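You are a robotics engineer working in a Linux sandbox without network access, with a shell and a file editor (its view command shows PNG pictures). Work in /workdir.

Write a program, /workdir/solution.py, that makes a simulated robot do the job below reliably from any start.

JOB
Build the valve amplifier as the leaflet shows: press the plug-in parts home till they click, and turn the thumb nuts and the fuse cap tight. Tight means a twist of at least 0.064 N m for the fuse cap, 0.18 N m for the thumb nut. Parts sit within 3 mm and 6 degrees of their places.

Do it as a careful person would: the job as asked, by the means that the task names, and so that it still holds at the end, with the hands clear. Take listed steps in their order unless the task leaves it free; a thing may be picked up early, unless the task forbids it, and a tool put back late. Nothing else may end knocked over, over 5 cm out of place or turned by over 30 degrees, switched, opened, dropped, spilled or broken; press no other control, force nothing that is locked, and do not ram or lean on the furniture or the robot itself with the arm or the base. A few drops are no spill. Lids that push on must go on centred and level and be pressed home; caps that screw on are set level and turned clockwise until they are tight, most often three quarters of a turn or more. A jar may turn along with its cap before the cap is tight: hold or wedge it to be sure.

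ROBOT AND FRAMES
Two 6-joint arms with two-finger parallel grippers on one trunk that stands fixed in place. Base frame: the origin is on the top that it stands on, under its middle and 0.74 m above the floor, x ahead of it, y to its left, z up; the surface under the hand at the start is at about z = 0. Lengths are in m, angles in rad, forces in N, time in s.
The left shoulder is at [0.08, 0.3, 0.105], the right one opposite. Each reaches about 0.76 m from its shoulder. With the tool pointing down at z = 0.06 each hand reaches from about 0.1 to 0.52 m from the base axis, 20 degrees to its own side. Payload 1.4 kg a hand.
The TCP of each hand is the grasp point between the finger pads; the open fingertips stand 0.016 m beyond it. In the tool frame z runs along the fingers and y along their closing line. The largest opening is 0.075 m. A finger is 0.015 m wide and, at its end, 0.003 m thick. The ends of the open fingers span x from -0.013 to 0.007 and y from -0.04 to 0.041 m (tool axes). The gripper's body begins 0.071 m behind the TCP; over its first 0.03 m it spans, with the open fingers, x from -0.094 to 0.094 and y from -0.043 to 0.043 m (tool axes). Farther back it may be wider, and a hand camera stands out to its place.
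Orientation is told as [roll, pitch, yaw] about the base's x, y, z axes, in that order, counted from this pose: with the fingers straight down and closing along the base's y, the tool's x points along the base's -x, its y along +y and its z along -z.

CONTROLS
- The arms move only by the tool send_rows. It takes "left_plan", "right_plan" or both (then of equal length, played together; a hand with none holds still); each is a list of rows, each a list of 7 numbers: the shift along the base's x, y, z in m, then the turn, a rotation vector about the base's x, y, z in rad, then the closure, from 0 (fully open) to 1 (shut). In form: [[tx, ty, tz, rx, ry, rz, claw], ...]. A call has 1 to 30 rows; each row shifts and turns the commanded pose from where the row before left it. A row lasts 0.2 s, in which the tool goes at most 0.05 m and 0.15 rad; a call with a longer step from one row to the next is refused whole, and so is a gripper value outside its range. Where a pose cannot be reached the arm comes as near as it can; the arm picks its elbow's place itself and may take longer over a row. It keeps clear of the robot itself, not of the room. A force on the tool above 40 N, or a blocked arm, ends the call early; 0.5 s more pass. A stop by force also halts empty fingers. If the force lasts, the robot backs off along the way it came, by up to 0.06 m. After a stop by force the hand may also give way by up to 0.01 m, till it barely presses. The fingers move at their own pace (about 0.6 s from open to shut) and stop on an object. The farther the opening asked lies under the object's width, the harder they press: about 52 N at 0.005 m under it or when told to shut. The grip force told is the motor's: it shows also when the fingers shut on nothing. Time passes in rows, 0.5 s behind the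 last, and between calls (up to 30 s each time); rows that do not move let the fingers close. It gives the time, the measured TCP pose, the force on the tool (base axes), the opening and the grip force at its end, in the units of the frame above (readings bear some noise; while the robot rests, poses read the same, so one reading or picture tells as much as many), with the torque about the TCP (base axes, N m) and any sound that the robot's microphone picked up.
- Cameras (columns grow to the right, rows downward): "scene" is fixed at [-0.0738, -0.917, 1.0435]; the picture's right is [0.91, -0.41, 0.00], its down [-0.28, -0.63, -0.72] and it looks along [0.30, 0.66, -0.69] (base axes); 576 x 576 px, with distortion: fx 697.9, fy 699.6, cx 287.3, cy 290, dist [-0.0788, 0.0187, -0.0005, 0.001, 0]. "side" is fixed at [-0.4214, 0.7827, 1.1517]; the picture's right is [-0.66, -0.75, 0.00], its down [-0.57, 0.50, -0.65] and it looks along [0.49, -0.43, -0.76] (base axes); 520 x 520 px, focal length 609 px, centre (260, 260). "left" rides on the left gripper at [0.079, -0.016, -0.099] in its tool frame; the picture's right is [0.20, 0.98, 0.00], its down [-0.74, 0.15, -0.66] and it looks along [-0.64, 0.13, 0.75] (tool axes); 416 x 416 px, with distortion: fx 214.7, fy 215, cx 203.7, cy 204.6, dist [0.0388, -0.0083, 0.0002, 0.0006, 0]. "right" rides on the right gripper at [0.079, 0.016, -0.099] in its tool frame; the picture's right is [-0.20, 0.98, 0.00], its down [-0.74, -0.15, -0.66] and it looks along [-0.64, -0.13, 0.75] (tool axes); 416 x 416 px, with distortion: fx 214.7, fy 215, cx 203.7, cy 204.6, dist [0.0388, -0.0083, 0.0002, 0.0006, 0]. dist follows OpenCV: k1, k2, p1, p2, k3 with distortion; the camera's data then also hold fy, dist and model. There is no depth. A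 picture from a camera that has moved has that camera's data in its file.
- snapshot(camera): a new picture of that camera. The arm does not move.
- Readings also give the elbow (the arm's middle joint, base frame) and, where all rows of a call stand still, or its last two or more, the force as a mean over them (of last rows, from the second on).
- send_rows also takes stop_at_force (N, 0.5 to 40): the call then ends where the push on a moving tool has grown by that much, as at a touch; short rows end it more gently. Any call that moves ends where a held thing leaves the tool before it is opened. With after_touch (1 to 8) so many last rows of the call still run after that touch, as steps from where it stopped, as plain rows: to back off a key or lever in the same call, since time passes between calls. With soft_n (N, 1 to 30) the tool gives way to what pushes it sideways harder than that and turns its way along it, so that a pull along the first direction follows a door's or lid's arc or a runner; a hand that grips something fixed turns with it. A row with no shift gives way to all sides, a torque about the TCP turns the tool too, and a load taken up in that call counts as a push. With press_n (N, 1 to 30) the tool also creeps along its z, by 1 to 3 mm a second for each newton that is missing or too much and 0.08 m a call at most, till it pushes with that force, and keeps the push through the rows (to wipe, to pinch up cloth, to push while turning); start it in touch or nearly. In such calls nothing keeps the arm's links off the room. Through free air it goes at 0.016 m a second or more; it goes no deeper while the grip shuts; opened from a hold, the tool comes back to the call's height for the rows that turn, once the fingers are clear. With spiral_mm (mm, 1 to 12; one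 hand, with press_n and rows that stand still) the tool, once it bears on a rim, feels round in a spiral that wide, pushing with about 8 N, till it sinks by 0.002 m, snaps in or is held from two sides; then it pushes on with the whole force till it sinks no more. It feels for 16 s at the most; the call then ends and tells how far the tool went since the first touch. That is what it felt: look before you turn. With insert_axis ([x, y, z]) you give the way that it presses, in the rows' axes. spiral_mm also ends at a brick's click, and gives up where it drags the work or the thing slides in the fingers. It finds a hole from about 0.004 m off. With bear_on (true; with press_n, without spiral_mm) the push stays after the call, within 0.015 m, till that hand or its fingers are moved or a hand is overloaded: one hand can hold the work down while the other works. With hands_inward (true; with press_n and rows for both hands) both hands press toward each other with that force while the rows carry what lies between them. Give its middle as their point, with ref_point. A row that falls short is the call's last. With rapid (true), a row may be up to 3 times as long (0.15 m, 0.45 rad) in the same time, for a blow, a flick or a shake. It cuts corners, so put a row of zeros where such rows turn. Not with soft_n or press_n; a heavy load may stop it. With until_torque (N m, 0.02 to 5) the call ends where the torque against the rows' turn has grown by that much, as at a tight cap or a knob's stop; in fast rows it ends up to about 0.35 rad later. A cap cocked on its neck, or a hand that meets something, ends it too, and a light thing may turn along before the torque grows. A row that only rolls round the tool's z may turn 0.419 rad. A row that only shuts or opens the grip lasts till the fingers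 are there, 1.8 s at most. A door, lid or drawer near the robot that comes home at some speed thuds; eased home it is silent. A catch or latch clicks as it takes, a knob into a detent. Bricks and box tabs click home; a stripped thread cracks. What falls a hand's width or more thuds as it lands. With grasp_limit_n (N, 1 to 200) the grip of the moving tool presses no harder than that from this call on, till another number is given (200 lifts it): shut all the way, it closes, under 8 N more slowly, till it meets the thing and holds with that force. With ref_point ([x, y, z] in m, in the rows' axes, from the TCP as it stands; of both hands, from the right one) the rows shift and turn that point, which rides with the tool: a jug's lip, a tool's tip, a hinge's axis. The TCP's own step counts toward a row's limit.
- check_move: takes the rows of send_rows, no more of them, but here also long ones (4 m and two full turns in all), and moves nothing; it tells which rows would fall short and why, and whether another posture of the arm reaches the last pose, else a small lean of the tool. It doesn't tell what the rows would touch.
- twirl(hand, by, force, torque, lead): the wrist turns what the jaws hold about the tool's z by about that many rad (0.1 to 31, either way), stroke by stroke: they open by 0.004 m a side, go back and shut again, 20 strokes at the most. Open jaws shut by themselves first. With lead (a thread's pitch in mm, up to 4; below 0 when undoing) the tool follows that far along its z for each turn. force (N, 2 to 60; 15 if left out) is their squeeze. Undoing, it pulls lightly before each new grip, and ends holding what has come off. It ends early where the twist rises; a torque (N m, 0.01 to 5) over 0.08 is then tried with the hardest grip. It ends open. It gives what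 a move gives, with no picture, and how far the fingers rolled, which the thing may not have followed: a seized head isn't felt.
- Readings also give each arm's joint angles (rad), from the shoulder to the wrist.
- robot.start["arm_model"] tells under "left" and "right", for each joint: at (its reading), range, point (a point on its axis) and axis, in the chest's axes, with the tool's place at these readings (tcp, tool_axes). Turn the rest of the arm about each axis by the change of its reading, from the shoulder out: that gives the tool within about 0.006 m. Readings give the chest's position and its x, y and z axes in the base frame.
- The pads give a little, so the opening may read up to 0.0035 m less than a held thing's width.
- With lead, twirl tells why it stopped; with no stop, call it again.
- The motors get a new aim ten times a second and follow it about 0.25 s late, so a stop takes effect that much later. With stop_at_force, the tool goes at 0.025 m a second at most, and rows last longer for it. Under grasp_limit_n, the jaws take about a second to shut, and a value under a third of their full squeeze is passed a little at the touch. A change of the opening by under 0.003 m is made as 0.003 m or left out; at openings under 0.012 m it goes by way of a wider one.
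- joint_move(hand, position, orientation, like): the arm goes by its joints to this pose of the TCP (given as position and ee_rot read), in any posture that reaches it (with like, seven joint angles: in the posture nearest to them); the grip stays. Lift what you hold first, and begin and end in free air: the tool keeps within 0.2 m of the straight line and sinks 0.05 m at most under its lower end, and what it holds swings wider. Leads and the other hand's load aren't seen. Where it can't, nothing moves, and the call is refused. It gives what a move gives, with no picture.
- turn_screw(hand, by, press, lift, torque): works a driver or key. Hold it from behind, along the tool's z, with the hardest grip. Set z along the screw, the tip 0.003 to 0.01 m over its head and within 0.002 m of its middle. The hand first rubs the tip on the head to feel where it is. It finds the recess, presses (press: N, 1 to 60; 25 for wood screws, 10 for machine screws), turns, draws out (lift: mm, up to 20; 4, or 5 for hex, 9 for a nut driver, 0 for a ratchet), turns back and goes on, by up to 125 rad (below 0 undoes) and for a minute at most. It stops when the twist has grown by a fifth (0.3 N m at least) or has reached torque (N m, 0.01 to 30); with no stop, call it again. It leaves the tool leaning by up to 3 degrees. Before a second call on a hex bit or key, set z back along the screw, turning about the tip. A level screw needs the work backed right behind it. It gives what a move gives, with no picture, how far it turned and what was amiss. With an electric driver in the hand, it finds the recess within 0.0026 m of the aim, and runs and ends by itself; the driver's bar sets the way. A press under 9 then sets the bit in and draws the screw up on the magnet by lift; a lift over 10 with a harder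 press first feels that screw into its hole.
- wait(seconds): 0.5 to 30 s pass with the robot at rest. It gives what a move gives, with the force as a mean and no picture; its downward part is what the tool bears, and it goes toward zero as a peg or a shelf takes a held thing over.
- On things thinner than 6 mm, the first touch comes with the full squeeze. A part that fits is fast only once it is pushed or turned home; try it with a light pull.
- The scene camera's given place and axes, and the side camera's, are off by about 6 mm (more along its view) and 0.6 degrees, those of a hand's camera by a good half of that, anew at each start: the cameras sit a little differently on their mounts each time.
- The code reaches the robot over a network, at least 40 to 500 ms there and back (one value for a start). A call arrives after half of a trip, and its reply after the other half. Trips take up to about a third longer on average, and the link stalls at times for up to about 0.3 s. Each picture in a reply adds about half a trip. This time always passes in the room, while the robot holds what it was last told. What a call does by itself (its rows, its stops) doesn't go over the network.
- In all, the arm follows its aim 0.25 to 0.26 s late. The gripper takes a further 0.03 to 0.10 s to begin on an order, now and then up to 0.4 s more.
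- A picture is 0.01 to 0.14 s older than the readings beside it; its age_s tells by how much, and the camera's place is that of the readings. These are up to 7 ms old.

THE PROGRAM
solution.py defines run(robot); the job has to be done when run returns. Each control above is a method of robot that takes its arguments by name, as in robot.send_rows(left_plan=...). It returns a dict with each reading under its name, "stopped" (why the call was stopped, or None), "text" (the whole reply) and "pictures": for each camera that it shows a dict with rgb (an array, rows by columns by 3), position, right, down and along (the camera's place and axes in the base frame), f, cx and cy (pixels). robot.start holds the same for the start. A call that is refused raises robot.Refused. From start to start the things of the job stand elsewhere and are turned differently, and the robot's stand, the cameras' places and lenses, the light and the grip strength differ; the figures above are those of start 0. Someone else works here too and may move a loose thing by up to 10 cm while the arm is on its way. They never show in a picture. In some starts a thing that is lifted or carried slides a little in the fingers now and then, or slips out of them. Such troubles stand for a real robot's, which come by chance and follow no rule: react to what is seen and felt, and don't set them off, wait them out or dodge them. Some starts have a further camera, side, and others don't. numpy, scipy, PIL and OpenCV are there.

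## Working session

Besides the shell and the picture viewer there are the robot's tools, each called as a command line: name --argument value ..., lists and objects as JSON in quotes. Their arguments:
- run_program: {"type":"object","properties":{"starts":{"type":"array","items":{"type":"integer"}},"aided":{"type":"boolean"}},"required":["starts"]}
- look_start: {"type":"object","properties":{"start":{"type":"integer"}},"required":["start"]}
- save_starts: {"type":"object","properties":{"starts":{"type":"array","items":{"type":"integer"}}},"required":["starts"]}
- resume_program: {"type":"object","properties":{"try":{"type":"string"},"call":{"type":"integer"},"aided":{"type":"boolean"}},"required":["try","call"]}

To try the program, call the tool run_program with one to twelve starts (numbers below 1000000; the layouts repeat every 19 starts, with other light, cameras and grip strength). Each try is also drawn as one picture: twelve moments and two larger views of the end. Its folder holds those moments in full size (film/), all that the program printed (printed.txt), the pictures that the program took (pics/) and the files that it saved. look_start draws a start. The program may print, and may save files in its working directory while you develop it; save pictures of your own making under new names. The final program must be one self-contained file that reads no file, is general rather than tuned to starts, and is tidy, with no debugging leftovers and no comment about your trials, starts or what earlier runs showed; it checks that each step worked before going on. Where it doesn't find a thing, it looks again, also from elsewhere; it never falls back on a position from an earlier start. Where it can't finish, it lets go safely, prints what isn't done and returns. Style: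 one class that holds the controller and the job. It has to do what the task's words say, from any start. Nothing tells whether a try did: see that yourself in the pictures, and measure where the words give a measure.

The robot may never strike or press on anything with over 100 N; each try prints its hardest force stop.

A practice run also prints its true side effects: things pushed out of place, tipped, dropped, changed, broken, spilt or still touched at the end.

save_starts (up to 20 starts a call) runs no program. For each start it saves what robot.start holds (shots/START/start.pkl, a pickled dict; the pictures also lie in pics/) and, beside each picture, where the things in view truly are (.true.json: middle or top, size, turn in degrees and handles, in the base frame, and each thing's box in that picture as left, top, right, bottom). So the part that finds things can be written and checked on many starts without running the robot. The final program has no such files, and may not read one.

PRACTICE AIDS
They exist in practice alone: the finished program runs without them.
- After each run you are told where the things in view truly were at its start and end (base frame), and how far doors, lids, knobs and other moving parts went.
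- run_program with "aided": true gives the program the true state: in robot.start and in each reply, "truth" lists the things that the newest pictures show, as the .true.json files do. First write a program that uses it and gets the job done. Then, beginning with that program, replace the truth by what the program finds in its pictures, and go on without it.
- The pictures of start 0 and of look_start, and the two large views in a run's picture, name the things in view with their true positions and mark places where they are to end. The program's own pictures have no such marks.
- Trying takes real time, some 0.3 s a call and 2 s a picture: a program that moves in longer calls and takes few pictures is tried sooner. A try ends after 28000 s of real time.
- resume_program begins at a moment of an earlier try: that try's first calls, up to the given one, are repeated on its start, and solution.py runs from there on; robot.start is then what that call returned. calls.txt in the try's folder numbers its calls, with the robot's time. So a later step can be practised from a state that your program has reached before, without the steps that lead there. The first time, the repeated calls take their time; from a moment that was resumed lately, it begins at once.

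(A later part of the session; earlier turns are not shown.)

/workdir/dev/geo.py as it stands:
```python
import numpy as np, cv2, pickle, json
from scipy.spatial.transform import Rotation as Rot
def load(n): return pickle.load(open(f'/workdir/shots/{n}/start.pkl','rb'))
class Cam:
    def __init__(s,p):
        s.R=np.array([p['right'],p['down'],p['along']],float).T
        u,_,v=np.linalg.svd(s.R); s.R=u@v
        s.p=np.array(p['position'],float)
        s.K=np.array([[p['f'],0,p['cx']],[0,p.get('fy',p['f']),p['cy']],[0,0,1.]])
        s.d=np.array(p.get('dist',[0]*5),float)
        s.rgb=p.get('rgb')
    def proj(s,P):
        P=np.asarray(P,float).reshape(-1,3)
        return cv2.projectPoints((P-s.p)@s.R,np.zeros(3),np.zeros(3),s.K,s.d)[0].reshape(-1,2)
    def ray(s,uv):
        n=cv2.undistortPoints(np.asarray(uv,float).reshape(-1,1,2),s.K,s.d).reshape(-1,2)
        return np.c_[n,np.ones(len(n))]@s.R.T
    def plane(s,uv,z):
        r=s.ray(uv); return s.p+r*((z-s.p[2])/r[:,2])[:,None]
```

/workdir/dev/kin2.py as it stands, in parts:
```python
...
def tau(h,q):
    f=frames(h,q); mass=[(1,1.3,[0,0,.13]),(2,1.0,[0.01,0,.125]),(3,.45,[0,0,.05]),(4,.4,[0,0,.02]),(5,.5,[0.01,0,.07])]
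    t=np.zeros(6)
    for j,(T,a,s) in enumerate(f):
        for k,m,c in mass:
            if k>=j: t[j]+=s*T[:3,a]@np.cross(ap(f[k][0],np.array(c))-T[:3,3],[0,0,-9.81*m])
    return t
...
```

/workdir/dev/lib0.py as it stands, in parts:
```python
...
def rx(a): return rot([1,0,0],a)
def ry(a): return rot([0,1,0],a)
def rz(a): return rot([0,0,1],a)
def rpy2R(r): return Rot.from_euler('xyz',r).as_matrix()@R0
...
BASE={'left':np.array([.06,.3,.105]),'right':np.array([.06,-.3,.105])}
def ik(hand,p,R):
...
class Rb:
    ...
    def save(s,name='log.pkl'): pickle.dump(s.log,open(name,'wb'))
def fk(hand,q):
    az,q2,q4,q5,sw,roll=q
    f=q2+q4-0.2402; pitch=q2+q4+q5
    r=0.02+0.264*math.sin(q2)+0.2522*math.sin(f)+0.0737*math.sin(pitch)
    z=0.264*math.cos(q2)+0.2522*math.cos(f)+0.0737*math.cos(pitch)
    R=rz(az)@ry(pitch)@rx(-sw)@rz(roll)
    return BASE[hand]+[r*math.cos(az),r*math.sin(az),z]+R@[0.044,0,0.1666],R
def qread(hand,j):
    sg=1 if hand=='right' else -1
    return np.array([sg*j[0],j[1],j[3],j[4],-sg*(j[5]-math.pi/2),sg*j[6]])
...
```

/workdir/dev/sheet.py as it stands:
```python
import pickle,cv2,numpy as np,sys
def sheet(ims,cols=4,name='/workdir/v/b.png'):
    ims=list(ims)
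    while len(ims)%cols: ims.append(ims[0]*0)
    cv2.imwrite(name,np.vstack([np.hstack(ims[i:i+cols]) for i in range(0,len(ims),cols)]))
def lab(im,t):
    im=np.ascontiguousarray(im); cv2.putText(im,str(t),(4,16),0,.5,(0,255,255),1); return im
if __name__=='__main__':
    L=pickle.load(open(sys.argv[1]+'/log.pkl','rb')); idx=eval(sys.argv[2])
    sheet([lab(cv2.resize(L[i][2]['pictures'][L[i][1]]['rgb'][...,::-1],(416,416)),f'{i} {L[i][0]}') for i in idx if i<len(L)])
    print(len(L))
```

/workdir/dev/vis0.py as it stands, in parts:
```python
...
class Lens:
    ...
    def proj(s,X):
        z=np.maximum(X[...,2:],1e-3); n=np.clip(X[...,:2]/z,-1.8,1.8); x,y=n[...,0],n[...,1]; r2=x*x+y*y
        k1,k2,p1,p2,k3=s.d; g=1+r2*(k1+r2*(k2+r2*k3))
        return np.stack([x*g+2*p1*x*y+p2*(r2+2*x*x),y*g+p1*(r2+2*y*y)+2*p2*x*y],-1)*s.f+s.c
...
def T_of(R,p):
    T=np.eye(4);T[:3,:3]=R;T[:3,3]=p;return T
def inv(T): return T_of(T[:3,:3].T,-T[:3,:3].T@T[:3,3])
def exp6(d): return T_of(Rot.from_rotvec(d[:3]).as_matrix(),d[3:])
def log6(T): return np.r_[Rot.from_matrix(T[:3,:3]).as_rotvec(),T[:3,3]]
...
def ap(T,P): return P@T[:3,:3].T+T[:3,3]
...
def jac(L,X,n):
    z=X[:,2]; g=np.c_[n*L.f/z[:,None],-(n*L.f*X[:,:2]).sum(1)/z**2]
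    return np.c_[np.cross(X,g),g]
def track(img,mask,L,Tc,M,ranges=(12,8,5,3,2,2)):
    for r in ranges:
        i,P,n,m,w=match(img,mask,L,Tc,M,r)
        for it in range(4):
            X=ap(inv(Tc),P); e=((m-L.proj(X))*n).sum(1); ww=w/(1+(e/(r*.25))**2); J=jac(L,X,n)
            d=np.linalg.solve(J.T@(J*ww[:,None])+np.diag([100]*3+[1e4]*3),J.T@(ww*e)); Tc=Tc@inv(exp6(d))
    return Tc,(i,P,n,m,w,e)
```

```bash
cd /workdir/dev; cat > kin3.py <<'EOF'
from kin2 import *
import os
def views(n,ch):
    Lg=pickle.load(open(f'../runs/005_start{n}/log.pkl','rb')); Tch=T_of(rz(np.radians(ch[2])),[ch[0],ch[1],0]); cal=pickle.load(open(f'cal{n}.pkl','rb')); out=[]
    for h in BASE:
        V=[l for l in Lg if l[0]=='chassis' and l[1]==h]; P=[l[2]['pictures'][h] for l in V]; L=Lens(P[0])
        o=[l[2]['pictures'][h]['rgb'] for l in Lg if l[0]=='open' and l[1]==h][0]
        mask=(cv2.GaussianBlur(o.max(2),(0,0),1)>.6*np.median(o[:150].max(2))).astype(np.uint8); mask[320:]=0; mask[:155]=1; mask=cv2.erode(mask,np.ones((9,9)))
        qprev=None
        for l,p in zip(V,P):
            q=(qread(h,l[3][h+'_joint angles'])+ik(h,l[3][h+'_position'],rpy2R(l[3][h+'_ee_rot'])))/2; img=cv2.GaussianBlur(p['rgb'].astype(np.float32),(0,0),.6)
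            Tc,(i,PP,nn,m,w,e)=track(img,mask,L,inv(Tch)@T_of(*fk(h,q+cal[h][0])[::-1])@cal[h][2],M,(16,12,8,5,3,2,2))
            J=jac(L,ap(inv(Tc),PP),nn); ww=w/(1+(e/.5)**2); H=J.T@(J*ww[:,None])/ww.sum()
            if (w*(abs(e)<.7)).mean()>.58: out.append((h,q,Tc,np.linalg.cholesky(H).T,tau(h,q),cal[h][1],np.sign(q-qprev) if qprev is not None else 0*q))
            qprev=q
    return Tch,out
if not os.path.exists('views.pkl'): pickle.dump({n:views(n,ch) for n,ch in ((18,(.311,.03,-89)),(16,(.32,-.07,-90)),(17,(.258,.012,71)))},open('views.pkl','wb'))
D=pickle.load(open('views.pkl','rb'))
SG=dict(off=[.05]*6,cam=[.01]*3+[.005]*3,base=[.01]*3+[.005]*3,comp=[1e-6,.004,.004,.02,.02,.02],lash=[.01]*6,gl=[1e-6]+[.01]*5,gain=[.02]*6,tool=[.03]*3+[.005]*3)
for use in (('off','cam'),('off','cam','base'),('off','cam','comp'),('off','cam','lash'),('off','cam','gl'),('off','cam','gain'),('off','cam','base','comp','gl','gain')):
  print(use)
  for n,(Tch,data) in D.items():
    sg=np.concatenate([SG[u] for u in use]); N=len(sg)
    def res(x):
        Tc=Tch@T_of(rz(x[0]*.005),[x[1]*.0003,x[2]*.0003,x[3]*.003]); r=[]
        for h,q,p,U,t,C,dq in data:
            y=(x[5:5+N] if h=='left' else x[5+N:])*sg; y={**{k:np.zeros(6) for k in SG},**dict(zip(use,y.reshape(-1,6)))}
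            p=p.copy(); p[:3,3]=(p[:3,3]-[0,0,.053])*(1+x[4]*.005)+[0,0,.053]
            B=T_of(np.eye(3),BASE[h])
            r.append(U@log6(inv(B@exp6(y['base'])@inv(B)@T_of(*fk(h,q+y['off']+y['comp']*t+y['lash']*dq+y['gl']*np.tanh(t/.03)+y['gain']*(q-[0,0,1.5,1,0,0]))[::-1])@C@exp6(y['cam']))@Tc@p)/.1)
        return np.r_[np.ravel(r),x]
    s=least_squares(res,np.zeros(5+2*N),method='lm'); r=s.fun[:6*len(data)].reshape(-1,6)*.1
    print('  ',n,'px rms %.2f'%np.sqrt((r**2).sum(1).mean()),'cost %.0f'%(2*s.cost),'ch',s.x[:5],'L',(s.x[5:5+N]*sg)[-6:]*1e3,'R',(s.x[5+N:]*sg)[-6:]*1e3)
EOF
time python3 kin3.py
```

```text
('off', 'cam')
   18 px rms 0.84 cost 2594 ch [  4.59 -25.74   8.86  -0.27   0.3 ] L [ 6.22  6.7  11.99 -2.54 -1.94 -2.44] R [-8.16 -4.07 -3.59  2.67  2.85 -4.09]
   16 px rms 0.73 cost 1526 ch [-0.01 -1.08 -8.35  0.24 -0.63] L [  3.79   1.21  -0.72   0.1    2.15 -11.16] R [-7.2  -2.71 -1.91  1.71 -2.1  -1.35]
   17 px rms 0.69 cost 1632 ch [ -2.38  -3.92 -16.23  -0.51   0.18] L [-6.88  2.27  5.19 -1.19  2.14 -1.31] R [-1.99 -2.11 -2.08  1.62  1.33  3.66]
('off', 'cam', 'base')
   18 px rms 0.60 cost 952 ch [ 0.39 -0.14  0.11  0.36 -0.19] L [  7.18 -17.57   0.19   3.62  -9.71  -5.53] R [-13.26  -3.25   0.14 -12.47  -2.49   2.55]
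   16 px rms 0.56 cost 848 ch [ 0.08  0.   -0.09 -0.09  0.34] L [ 1.91 -8.61  0.19  3.49  3.85 -0.27] R [ -3.85 -12.65   0.05   3.75  -3.7    1.05]
   17 px rms 0.53 cost 789 ch [-0.4   0.03 -0.14 -0.16  0.47] L [  9.32 -12.76   0.42  -9.73  -0.18   0.4 ] R [ -2.68 -14.07   0.39  -2.44   1.37   0.96]
('off', 'cam', 'comp')
   18 px rms 0.80 cost 2036 ch [  2.79 -14.26  10.7   -1.22   0.27] L [  0.    -1.41  11.68  -4.05 -10.09  -2.23] R [ 0.    1.03 -2.39 -1.43 36.02 -9.22]
   16 px rms 0.68 cost 1369 ch [ -0.09  -0.87 -10.88  -0.69  -0.88] L [  0.     1.64   4.61   4.6   44.01 -16.95] R [ 0.    0.48 -3.25  0.82 -4.22 16.31]
   17 px rms 0.66 cost 1470 ch [ -2.2   -1.79 -14.5   -0.91   0.03] L [ 0.    1.41 -9.22 10.16 22.16 26.33] R [  0.    -0.01   2.27  -1.97   0.37 -13.57]
('off', 'cam', 'lash')
   18 px rms 0.72 cost 1949 ch [  4.17 -21.79   9.73  -0.27   0.41] L [-0.94 -1.05  1.85  0.43 -1.   -1.44] R [-1.93 -0.27 -1.15  1.13 -0.95 -0.64]
   16 px rms 0.55 cost 891 ch [-0.43  1.18 -7.43  0.78 -1.39] L [-2.39 -1.48 -0.16 -0.62 -1.72 -0.54] R [-1.7   1.53 -0.22  0.39  0.33 -0.61]
   17 px rms 0.60 cost 1339 ch [ -2.38  -3.79 -17.57  -0.69  -0.2 ] L [-1.26  0.63  0.33  0.73 -2.04 -1.11] R [-1.52 -0.92 -0.36  0.51 -1.14 -1.02]
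('off', 'cam', 'gl')
   18 px rms 0.82 cost 2356 ch [  4.   -22.68   8.65  -0.73   0.75] L [ 0.    0.56 -0.17 -2.59 -1.51 -3.29] R [ 0.   -0.03  0.21 -2.22  3.85 -0.13]
   16 px rms 0.71 cost 1426 ch [-0.   -1.04 -8.39 -0.22 -0.51] L [ 0.    0.08  0.35 -0.05  2.12 -0.24] R [ 0.    0.11  0.29 -1.19  0.86  2.03]
   17 px rms 0.66 cost 1517 ch [ -2.46  -3.46 -16.07  -0.39   0.3 ] L [ 0.    0.13 -0.09 -0.55  2.09  4.25] R [ 0.    0.85  0.16 -2.08  0.18 -3.21]
('off', 'cam', 'gain')
   18 px rms 0.81 cost 1950 ch [  2.61 -10.07  10.9    0.12   0.65] L [ -9.51 -16.14   7.21   5.72   5.73  -2.73] R [ 7.42 10.67  0.29  2.44 -7.41  1.41]
   16 px rms 0.65 cost 1298 ch [  0.15  -2.54 -12.21  -0.52  -2.56] L [ -3.17  -7.92 -17.23 -19.2  -15.63   1.  ] R [ -8.62  -9.44 -13.04  -7.69  -2.88   2.48]
   17 px rms 0.67 cost 1422 ch [ -1.76   1.02 -12.56  -1.08   0.23] L [ 6.65 19.84  1.86 -1.32 -8.04 -1.79] R [-2.62 -2.01  0.01 -2.81 -3.73  1.2 ]
('off', 'cam', 'base', 'comp', 'gl', 'gain')
   18 px rms 0.51 cost 725 ch [ 0.34 -0.19  0.13  0.07 -1.38] L [ -2.39  -7.92  -5.9  -10.41 -17.76  -4.24] R [-18.73 -14.4   -4.54   0.3    5.1   -3.13]
   16 px rms 0.45 cost 583 ch [ 0.04  0.01 -0.07 -0.81 -2.12] L [-11.45 -19.02 -14.08 -10.5   -1.68  -2.93] R [-10.88   1.66 -18.77   4.45 -24.7    2.33]
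   17 px rms 0.45 cost 595 ch [-0.39  0.03 -0.17 -0.26  0.82] L [-5.31 -7.18  1.06 -4.22 -7.65 -1.54] R [  2.39  40.96   6.98   3.58 -26.02   1.57]
real	0m29.493s
user	0m29.494s
sys	0m0.119s
```

```bash
cd /workdir/dev; python3 - <<'EOF'
s=open('kin3.py').read()
s=s.replace("for use in (('off','cam'),('off','cam','base'),('off','cam','comp'),('off','cam','lash'),('off','cam','gl'),('off','cam','gain'),('off','cam','base','comp','gl','gain')):","SG['sh']=[1e-6]*3+[.01]*3;SG['len']=[.003]*6\nfor use in (('off','cam','base','lash'),('off','cam','lash','sh'),('off','cam','lash','sh','comp'),('off','cam','lash','sh','len'),('off','cam','lash','base','gl','gain','len','comp')):")
s=s.replace("B@exp6(y['base'])@inv(B)@T_of(*fk(h,","B@exp6(y['base']+y['sh'])@inv(B)@T_of(*fk2(h,y['len'],")
s=s.replace("if not os.path","""def fk2(hand,l,q):
    az,q2,q4,q5,sw,roll=q
    f=q2+q4-0.2402; pitch=q2+q4+q5
    r=0.02+(0.264+l[0])*math.sin(q2)+(0.2522+l[1])*math.sin(f)+(0.0737+l[2])*math.sin(pitch)
    z=(0.264+l[0])*math.cos(q2)+(0.2522+l[1])*math.cos(f)+(0.0737+l[2])*math.cos(pitch)
    R=rz(az)@ry(pitch)@rx(-sw)@rz(roll)
    return BASE[hand]+rz(az)@[r+l[3],l[4],z]+R@[0.044,0,0.1666],R
if not os.path""")
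open('kin4.py','w').write(s)
EOF
time python3 kin4.py
```

```text
('off', 'cam', 'base', 'lash')
   18 px rms 0.32 cost 302 ch [ 0.46 -0.16  0.13  0.23 -0.38] L [-0.88 -0.9   0.46  0.3  -2.04 -1.36] R [-2.87 -1.32 -0.56 -0.02 -0.46  0.09]
   16 px rms 0.33 cost 312 ch [ 0.   -0.   -0.08 -0.02 -0.16] L [-2.31 -1.23  0.13 -0.17 -1.04 -0.56] R [-1.54 -0.54 -0.49 -0.58 -0.28 -1.16]
   17 px rms 0.40 cost 463 ch [-0.38  0.04 -0.16 -0.15 -0.01] L [-1.43  0.11 -0.02  0.22 -2.32 -0.78] R [-1.72 -0.44  0.14  0.42 -1.73 -0.75]
('off', 'cam', 'lash', 'sh')
   18 px rms 0.52 cost 726 ch [ 0.16 -0.03  0.03  0.06 -0.58] L [ 0.   -0.    0.    4.23 -8.8  -6.83] R [ -0.    -0.    -0.   -14.46  -2.42   4.68]
   16 px rms 0.43 cost 503 ch [-0.01  0.   -0.02 -0.03 -0.21] L [ 0.   -0.   -0.    2.49  4.3  -0.44] R [-0.   -0.   -0.    4.25 -3.98  1.41]
   17 px rms 0.54 cost 835 ch [-0.14  0.01 -0.04 -0.19  0.08] L [  0.    -0.    -0.   -11.52   1.36   3.47] R [-0.   -0.    0.   -2.34  1.15  3.02]
('off', 'cam', 'lash', 'sh', 'comp')
   18 px rms 0.47 cost 603 ch [ 0.15 -0.03  0.05 -0.04  0.29] L [  0.    -0.44  11.34  -9.03 -15.85  -1.7 ] R [ 0.   -1.01 -0.01 13.75 15.94 -5.11]
   16 px rms 0.39 cost 425 ch [-0.01 -0.   -0.02 -0.14  0.19] L [ 0.    0.9   3.81  4.62 29.54 -8.52] R [  0.    -1.1   -5.01   4.63 -13.86  -2.2 ]
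   17 px rms 0.53 cost 789 ch [-0.13  0.01 -0.04 -0.15 -0.01] L [ 0.    0.72 -1.43 -3.95 -0.02 31.57] R [  0.    -0.58  -0.2   -2.74 -15.78 -10.6 ]
('off', 'cam', 'lash', 'sh', 'len')
   18 px rms 0.41 cost 460 ch [ 0.13 -0.03  0.04  0.11 -0.29] L [-1.55 -1.2  -5.93  5.08 -3.44  0.  ] R [-1.61  0.78 -3.63  4.04  4.87  0.  ]
   16 px rms 0.39 cost 421 ch [-0.02 -0.   -0.02 -0.02 -0.31] L [-0.61  1.   -0.93 -1.89 -0.59  0.  ] R [-0.45 -4.43 -1.5   4.53  2.49  0.  ]
   17 px rms 0.50 cost 713 ch [-0.11  0.01 -0.03 -0.08 -0.43] L [-0.36 -1.72 -2.35 -0.9  -3.93  0.  ] R [-1.11 -1.27 -2.05  2.4   2.55  0.  ]
('off', 'cam', 'lash', 'base', 'gl', 'gain', 'len', 'comp')
   18 px rms 0.25 cost 195 ch [ 0.39 -0.17  0.12 -0.21 -0.88] L [ 0.    1.2   3.14 11.41 -0.15 -1.52] R [ 0.   -0.32 -2.4  12.   15.76  1.2 ]
   16 px rms 0.25 cost 194 ch [ 0.02 -0.   -0.09 -0.52 -0.66] L [ 0.    0.33  2.25 12.17 31.58 -1.48] R [  0.    -2.26  -0.98  15.3  -40.61   0.71]
   17 px rms 0.33 cost 341 ch [-0.27 -0.   -0.16 -0.28 -0.01] L [  0.     1.41   0.2    3.82 -21.09   0.83] R [  0.     0.17   0.42  15.26 -18.42   1.73]
real	0m26.693s
user	0m26.782s
sys	0m0.046s
```

```bash
cd /workdir/dev; cat > hull.py <<'EOF'
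from kin2 import *
D=pickle.load(open('views.pkl','rb'))
SG=dict(off=[.05]*6,cam=[.01]*3+[.005]*3,base=[.01]*3+[.005]*3,lash=[.002]*6)
sg=np.concatenate(list(SG.values())); N=24
def tool(h,y,q,dq=0):
    B=T_of(np.eye(3),BASE[h]); return B@exp6(y[12:18])@inv(B)@T_of(*fk(h,q+y[:6]+y[18:]*dq)[::-1])
CAL={}
for n,(Tch,data) in D.items():
    def res(x):
        r=[]
        for h,q,p,U,t,C,dq in data:
            y=(x[:N] if h=='left' else x[N:])*sg
            r.append(U@log6(inv(tool(h,y,q,dq)@C@exp6(y[6:12]))@Tch@p)/.3)
        return np.r_[np.ravel(r),x]
    x=least_squares(res,np.zeros(2*N),method='lm').x
    CAL[n]={h:(y*sg,[d[5] for d in data if d[0]==h][0]@exp6((y*sg)[6:12])) for h,y in (('left',x[:N]),('right',x[N:]))}
    for h in BASE: print(n,h,(CAL[n][h][0]*1e3).round(1))
V=[]
for n in D:
    Lg=pickle.load(open(f'../runs/005_start{n}/log.pkl','rb')); H=[l for l in Lg if l[0]=='hand']
    bg=np.percentile([l[2]['pictures']['right']['rgb'].astype(float).sum(2) for l in H],85,axis=0)
    for l in H:
        T={h:tool(h,CAL[n][h][0],qread(h,l[3][h+'_joint angles'])) for h in BASE}; p=l[2]['pictures']['right']; im=p['rgb'].astype(float)
        s=im.sum(2); free=(s>.85*bg)&((s>1.5*np.median(s[340:,150:250])+120)|(im[...,2]>im[...,0]+12))
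        V.append((inv(T['right']@CAL[n]['right'][1])@T['left'],Lens(p),free,l[3]['left_width'],p['rgb']))
    for l in Lg:
        if l[0]=='open' and l[1]=='left':
            p=l[2]['pictures']['left']; im=p['rgb'].astype(float); free=(im[...,0]-im[...,2]>25)&(im.sum(2)>250)
            V.append((inv(CAL[n]['left'][1]),Lens(p),free,l[3]['left_width'],p['rgb']))
pickle.dump((CAL,V),open('hullv.pkl','wb'))
ax=[np.arange(-.12,.11,.002),np.arange(-.11,.11,.002),np.arange(-.2,.03,.002)]
X=np.stack(np.meshgrid(*ax,indexing='ij'),-1).reshape(-1,3).astype(np.float32); cnt=np.zeros(len(X)); 
for W,L,free,w,_ in V:
    if w<.07: continue
    i=np.nonzero(cnt<2)[0]; Y=ap(W,X[i]); uv=np.rint(L.proj(Y)).astype(int); okk=(Y[:,2]>.01)&(uv>=0).all(1)&(uv<416).all(1)
    cnt[i[okk]]+=free[uv[okk,1],uv[okk,0]]
occ=(cnt<2).reshape([len(a) for a in ax]); np.save('occ.npy',occ)
def show(a,A,B):
    im=cv2.resize((255-np.minimum(a*8+60*(a>0),255)).astype(np.uint8).T,None,fx=5,fy=5,interpolation=0); im=cv2.cvtColor(im,8)
    for i,v in enumerate(A):
        if round(v*1e3)%20==0: cv2.line(im,(i*5+2,0),(i*5+2,2000),(0,160,0)); cv2.putText(im,str(round(v*1e3)),(i*5+3,12),0,.4,(0,0,255))
    for i,v in enumerate(B):
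        if round(v*1e3)%20==0: cv2.line(im,(0,i*5+2),(2000,i*5+2),(0,160,0)); cv2.putText(im,str(round(v*1e3)),(0,i*5),0,.4,(0,0,255))
    return cv2.copyMakeBorder(im,0,580-im.shape[0],0,580-im.shape[1],0)
iz=lambda z:int((z+.2)/.002)
sheet([show(occ.sum(1),ax[0],ax[2]),show(occ.sum(0),ax[1],ax[2])]+[show(occ[:,:,iz(z)]*10,ax[0],ax[1]) for z in (-.02,-.04,-.06,-.08)],3)
EOF
time python3 hull.py
```

```text
18 left [  1.1   8.8  -9.7  32.3  37.7  93.4   4.2  -1.7   4.2  -0.8  -0.3  -4.7   8.4 -14.8   0.    3.8  -8.4  -4.2  -0.7  -0.9   0.5   0.2  -1.6  -0.8]
18 right [ -1.   -0.1   2.8 -69.7  10.4  30.2  -1.   -3.4  -2.8   2.2   3.1  -2.4 -13.7  -6.3  -0.  -14.3  -2.7   1.6  -2.6  -0.9  -0.5   0.1  -0.4   0. ]
16 left [  5.3   8.1  -4.6  15.8 -18.  -43.5   4.2   2.7   0.1   0.2   1.6 -10.3   4.8  -3.2   0.2   2.3   4.1  -0.3  -2.2  -1.1   0.3  -0.1  -1.   -0.4]
16 right [  1.8   8.8  14.    2.1   6.   42.9  -3.5  -1.7   0.1   0.9  -0.3  -2.   -4.9 -12.2   0.1   3.6  -3.9   0.8  -1.4  -0.4  -0.4  -0.5  -0.2  -0.7]
17 left [ 12.3   6.4  -7.1 -34.5 -33.2  49.8  -4.4  -1.8   0.9   0.2   2.4  -0.3   7.5 -10.8   0.5 -10.6  -0.6  -0.1  -1.3   0.1  -0.1   0.2  -2.   -0.5]
17 right [  9.9  14.3   6.9 -16.6 -46.2   9.5  -0.9   1.1   1.1   0.8   1.3   4.4  -0.8 -14.3   0.4  -2.6   1.4   2.   -1.6  -0.3   0.1   0.4  -1.5  -0.6]
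real	0m6.009s
user	0m7.375s
sys	0m0.517s
```

View /workdir/v/b.png

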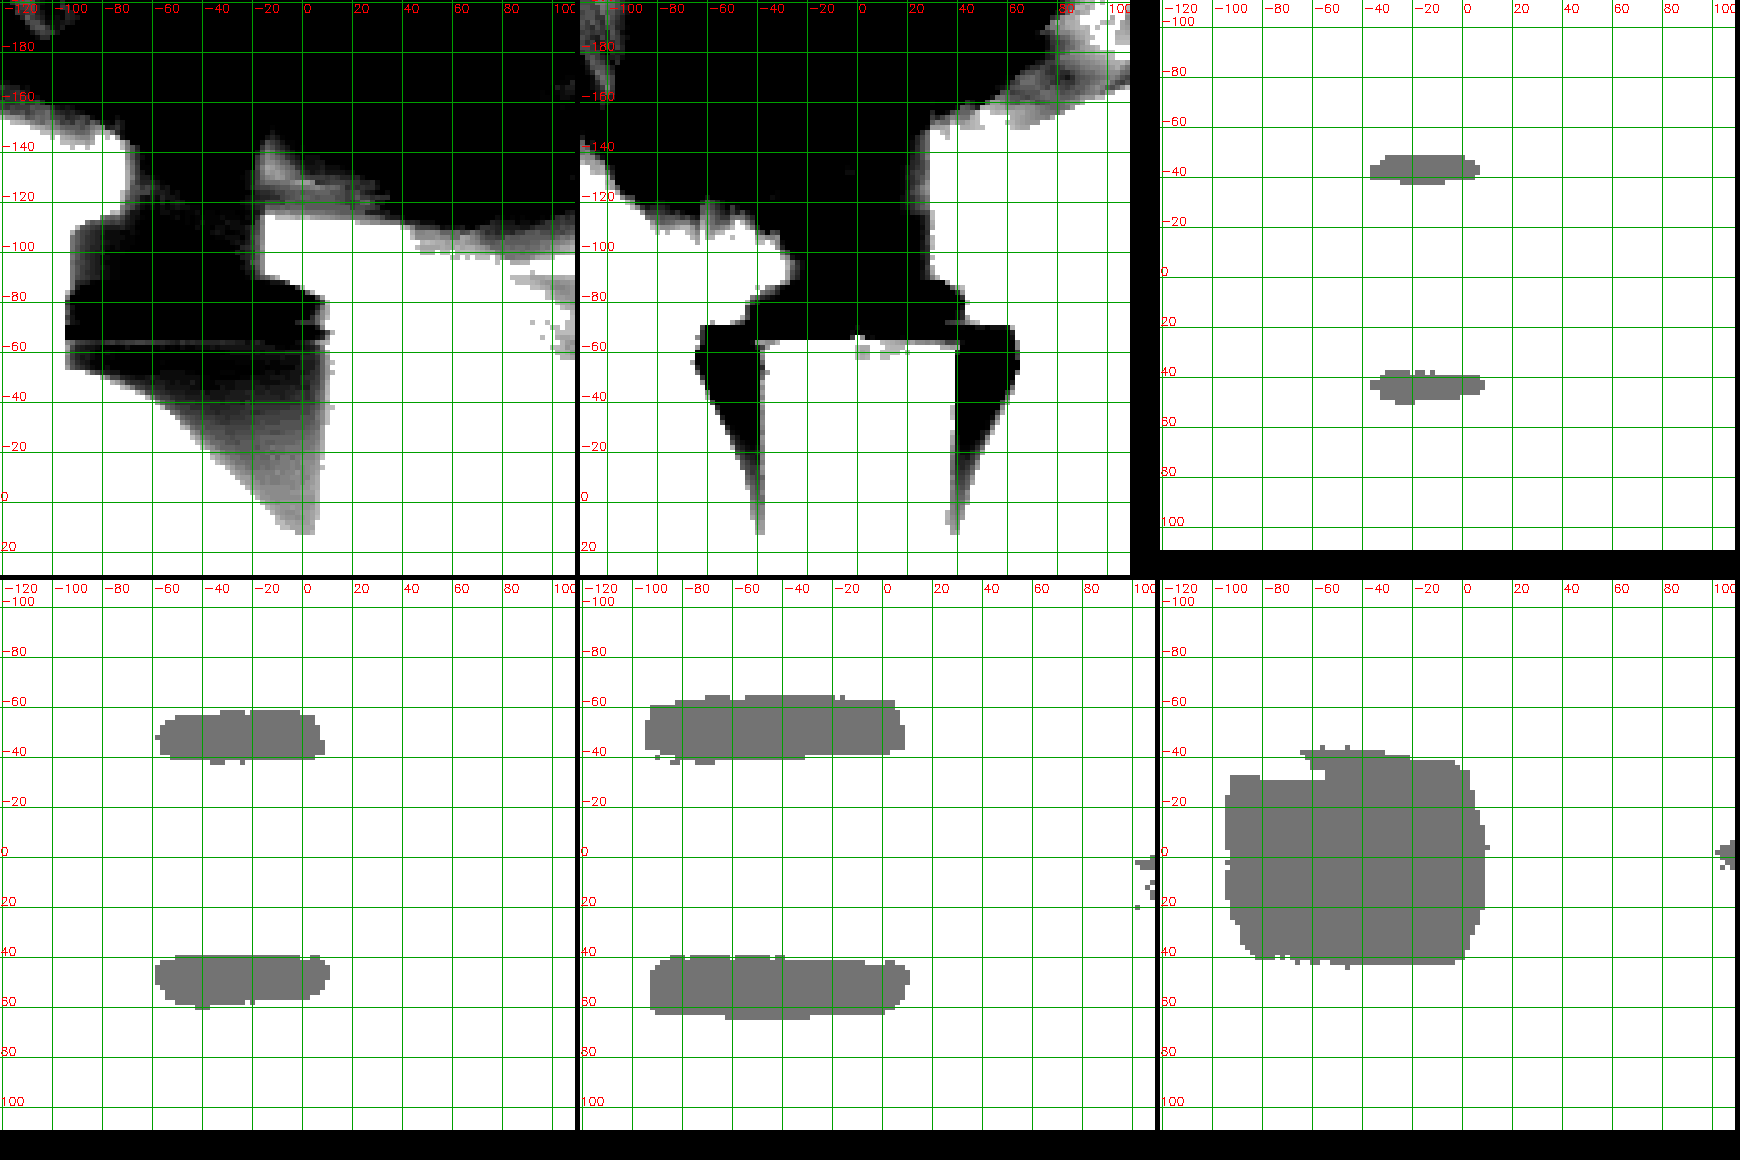

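```bash
mkdir -p /workdir/src; cd /workdir/src; cat > 10_geometry.py <<'EOF'
# ---------------------------------------------------------------- rigid motions

X, Y, Z = np.eye(3)


def pose(R=None, p=(0, 0, 0)):
    T = np.eye(4)
    if R is not None:
        T[:3, :3] = R
    T[:3, 3] = p
    return T


def shift(x=0., y=0., z=0.):
    return pose(None, (x, y, z))


def turn(axis, angle):
    return pose(cv2.Rodrigues(np.asarray(axis, float) * angle)[0])


def inverse(T):
    return pose(T[:3, :3].T, -T[:3, :3].T @ T[:3, 3])


def from_twist(d):
    """Pose from a rotation vector and a shift."""
    return pose(cv2.Rodrigues(np.array(d[:3], float))[0], d[3:])


def to_twist(T):
    return np.r_[Rotation.from_matrix(T[:3, :3]).as_rotvec(), T[:3, 3]]


def apply(T, points):
    return np.asarray(points) @ T[:3, :3].T + T[:3, 3]


def unit(v):
    return v / (np.linalg.norm(v, axis=-1, keepdims=True) + 1e-12)


def along(axis, origin, side=X):
    """Pose at origin whose z is axis and whose x lies as near to side as it can."""
    z = unit(np.asarray(axis, float))
    y = np.cross(z, side)
    y = unit(y if np.linalg.norm(y) > .05 else np.cross(z, np.roll(side, 1)))
    return pose(np.c_[np.cross(y, z), y, z], origin)


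def planar(x, y, yaw):
    return shift(x, y) @ turn(Z, yaw)


def angle_between(a, b):
    return math.acos(np.clip(unit(a) @ unit(b), -1, 1))


# ---------------------------------------------------------------- the arms

HANDS = ("left", "right")
OTHER = {"left": "right", "right": "left"}
SIDE = {"left": 1, "right": -1}
ROOT = {hand: np.array([.06, .3 * SIDE[hand], .105]) for hand in HANDS}
DOWN = pose(np.diag([-1., 1, -1]))      # the tool, fingers down, at no roll, pitch or yaw
UPPER_ARM, FOREARM, WRIST, CRANK = .264, .2522, .0737, .2402
TCP = shift(.044, 0, .1666)             # seen from the last joint
OPEN = .075
# Joints: base turn, shoulder, elbow, wrist pitch, wrist swing, roll.
JOINT_AXES = np.array([Z, Y, Y, Y, -X, Z])
JOINT_STEPS = np.array([[0, 0, 0], [.02, 0, 0], [0, 0, UPPER_ARM], [0, 0, FOREARM],
                        [0, 0, WRIST], [0, 0, 0]])
JOINT_ZERO = np.array([0, 0, -CRANK, CRANK, 0, 0])
LOWER = np.array([-2.3, -1.2, .55, -1.5, -1.3, -2.02])
UPPER = np.array([2.3, 1.9, 2.95, 1.52, 1.3, 2.02])
BACKLASH = np.array([1.7, .6, 0, 0, 1.2, .6]) * 1e-3
CROSS = np.array([np.cross(np.eye(3), axis) for axis in JOINT_AXES])


def link_frames(root, q):
    """Frames of the six links and of the tool for joint angles q (..., 6)."""
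    angle = (np.asarray(q) + JOINT_ZERO)[..., None, None]
    steps = np.zeros(angle.shape[:-2] + (4, 4))
    steps[..., :3, :3] = np.eye(3) + np.sin(angle) * CROSS + (1 - np.cos(angle)) * (CROSS @ CROSS)
    steps[..., :3, 3] = JOINT_STEPS
    steps[..., 3, 3] = 1
    frames = [root @ steps[..., 0, :, :]]
    for j in range(1, 6):
        frames.append(frames[-1] @ steps[..., j, :, :])
    return np.stack(frames + [frames[-1] @ TCP], -3)


def joint_angles(root, T):
    """Elbow-up joint angles for tool poses T (..., 4, 4); NaN where out of reach."""
    T = inverse(root) @ T @ inverse(TCP)
    w, tool_x, tool_z = T[..., :3, 3], T[..., :3, 0], T[..., :3, 2]
    base = np.arctan2(w[..., 1], w[..., 0])
    out = np.stack([np.cos(base), np.sin(base), 0 * base], -1)
    left = np.cross(Z, out)
    swing = np.arcsin(np.clip((tool_z * left).sum(-1), -1, 1))
    pitch = np.arctan2((tool_z * out).sum(-1), tool_z[..., 2]) % (2 * np.pi)
    a = np.hypot(w[..., 0], w[..., 1]) - .02 - WRIST * np.sin(pitch)
    b = w[..., 2] - WRIST * np.cos(pitch)
    c = (a * a + b * b - UPPER_ARM ** 2 - FOREARM ** 2) / (2 * UPPER_ARM * FOREARM)
    bend = np.arccos(np.where(abs(c) <= 1, c, np.nan))
    shoulder = np.arctan2(a, b) - np.arctan2(FOREARM * np.sin(bend), UPPER_ARM + FOREARM * c)
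    zero_x = out * np.cos(pitch)[..., None] - Z * np.sin(pitch)[..., None]
    roll = np.arctan2((tool_x * np.cross(tool_z, zero_x)).sum(-1), (tool_x * zero_x).sum(-1))
    return np.stack([base, shoulder, bend + CRANK, pitch - shoulder - bend - CRANK, swing, roll], -1)


def joint_lines(frames):
    """Direction of, and a point on, each joint's axis."""
    return np.einsum("...jab,jb->...ja", frames[..., :6, :3, :3], JOINT_AXES), frames[..., :6, :3, 3]


def gravity_load(root, q):
    """Moment of the hand's weight about each joint, per newton."""
    frames = link_frames(root, q)
    axes, points = joint_lines(frames)
    middle = frames[..., 5, :3, 3] + .04 * frames[..., 5, :3, 2]
    return (axes * np.cross(middle[..., None, :] - points, -Z)).sum(-1)


def joint_margin(q):
    """How far the nearest joint is from its limit; negative beyond it or out of reach."""
    return np.nan_to_num(np.minimum(q - LOWER, UPPER - q).min(-1), nan=-1)


# The robot as balls: rows of x, y, z, radius in mm.
FINGER_SECTIONS = [(13, -5, 5, 3.4), (7, -11, 6, 4.5), (0, -17, 6, 6), (-8, -25, 7, 8),  # z, x from,
                   (-17, -34, 7, 10.5), (-28, -45, 8, 14), (-41, -60, 9, 20), (-57, -94, 10, 26)]  # to, thickness


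def finger_balls():
    balls = []
    for z, x0, x1, thick in FINGER_SECTIONS:
        count = int(np.clip((x1 - x0) / thick + 1, 3, 6))
        balls += [(x, thick / 2, z, thick / 2 + .5) for x in np.linspace(x0 + thick / 2, x1 - thick / 2, count)]
    return np.array(balls) * MM


def hand_balls(hand):
    y = -16 * SIDE[hand]
    palm = [(x, side, -80, 17) for x in (-80, -55, -30, -5) for side in (-29, 0, 29)]
    motor = [(-44, 0, z, 33) for z in (-105, -135, -165)] + [(-78, side, -102, 18) for side in (-15, 15)]
    camera = [(83, y, -104, 21)] + [(x, y * (x + 44) / 127, -134 + (x + 44) * .22, 12) for x in (0, 20, 40, 60)]
    return np.array(palm + motor + camera) * MM


FINGER_BALLS = finger_balls()
HAND_BALLS = {hand: hand_balls(hand) for hand in HANDS}
LINK_BALLS = np.array([  # link, then a ball in its frame
    (0, 0, 0, -70, 48), (0, 10, 0, -35, 48), (1, 0, 0, 0, 52), (1, 0, 0, 50, 44), (1, 0, 0, 95, 40),
    (1, 0, 0, 135, 40), (1, 0, 0, 175, 40), (1, 0, 0, 215, 46), (2, 0, 0, 0, 56), (2, -35, 0, 50, 50),
    (2, -33, 0, 95, 40), (2, -22, 0, 135, 38), (2, -12, 0, 175, 38), (2, -5, 0, 215, 40), (3, 0, 0, 0, 46),
    (3, -25, 0, 35, 38), (3, -62, 0, 74, 42)])


def robot_balls(hand, frames, width, load=None):
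    """Centres (..., n, 3) and radii of the balls of an arm: links, hand, fingers, then the load."""
    finger = FINGER_BALLS + [0, width / 2, 0, 0]
    tool = np.vstack([HAND_BALLS[hand], finger, finger * [1, -1, 1, 1]] + ([] if load is None else [load]))
    links = frames[..., LINK_BALLS[:, 0], :3, :]
    on_links = np.einsum("...nab,nb->...na", links[..., :3], LINK_BALLS[:, 1:4] * MM) + links[..., 3]
    on_tool = tool[:, :3] @ np.swapaxes(frames[..., 6, :3, :3], -1, -2) + frames[..., 6, None, :3, 3]
    return np.concatenate([on_links, on_tool], -2), np.r_[LINK_BALLS[:, 4] * MM, tool[:, 3]]


EOF
cat > 00_head.py <<'EOF'
"""Builds the valve amplifier of the leaflet with two arms."""
import itertools
import math
from types import SimpleNamespace as Record

import cv2
import numpy as np
from scipy.spatial.distance import cdist
from scipy.spatial.transform import Rotation

MM = .001
DEG = math.pi / 180

EOF
cd ../dev; cat > t2.py <<'EOF'
exec(open('../src/00_head.py').read()+open('../src/10_geometry.py').read())
import pickle
from geo import Cam,load
from sheet import sheet
from lib0 import qread,fk
q=np.array([.3,.2,1.2,.9,.4,-.7]); root=pose(None,ROOT['left']); F=link_frames(root,q); print(F[6],fk('left',q),joint_angles(root,F[6]))
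ims=[]
for n,box in ((0,(80,30,480,530)),(7,(30,0,430,500)),(9,(100,20,576,520))):
    s=load(n); c=Cam(s['pictures']['scene']); im=cv2.resize(c.rgb[...,::-1],None,fx=2,fy=2,interpolation=cv2.INTER_CUBIC); im=(255*(im/255)**.7).astype(np.uint8)
    for h in HANDS:
        P,r=robot_balls(h,link_frames(pose(None,ROOT[h]),qread(h,s[h+'_joint angles'])),.075)
        for u,p,rr in zip(c.proj(P),P,r):
            if rr>.01: cv2.circle(im,tuple(int(v) for v in (u+.25)*2),int(2*rr*c.K[0,0]/((p-c.p)@c.R[:,2])),(0,255,0),1)
    ims.append(im[:1050,box[0]*2:box[2]*2][:,:800] if n!=9 else im[:1050,300:1100])
sheet(ims[:2],2)
EOF
python3 t2.py
```

```text
[[-0.13276491 -0.83042364  0.54108231  0.48689088]
 [-0.66217349  0.4805211   0.57500065  0.47263443]
 [-0.73749559 -0.28195045 -0.61368085  0.28070367]
 [ 0.          0.          0.          1.        ]] (array([0.48689088, 0.47263443, 0.28070367]), array([[-0.13276491, -0.83042364,  0.54108231],
       [-0.66217349,  0.4805211 ,  0.57500065],
       [-0.73749559, -0.28195045, -0.61368085]])) [ 0.3  0.2  1.2  0.9  0.4 -0.7]
```

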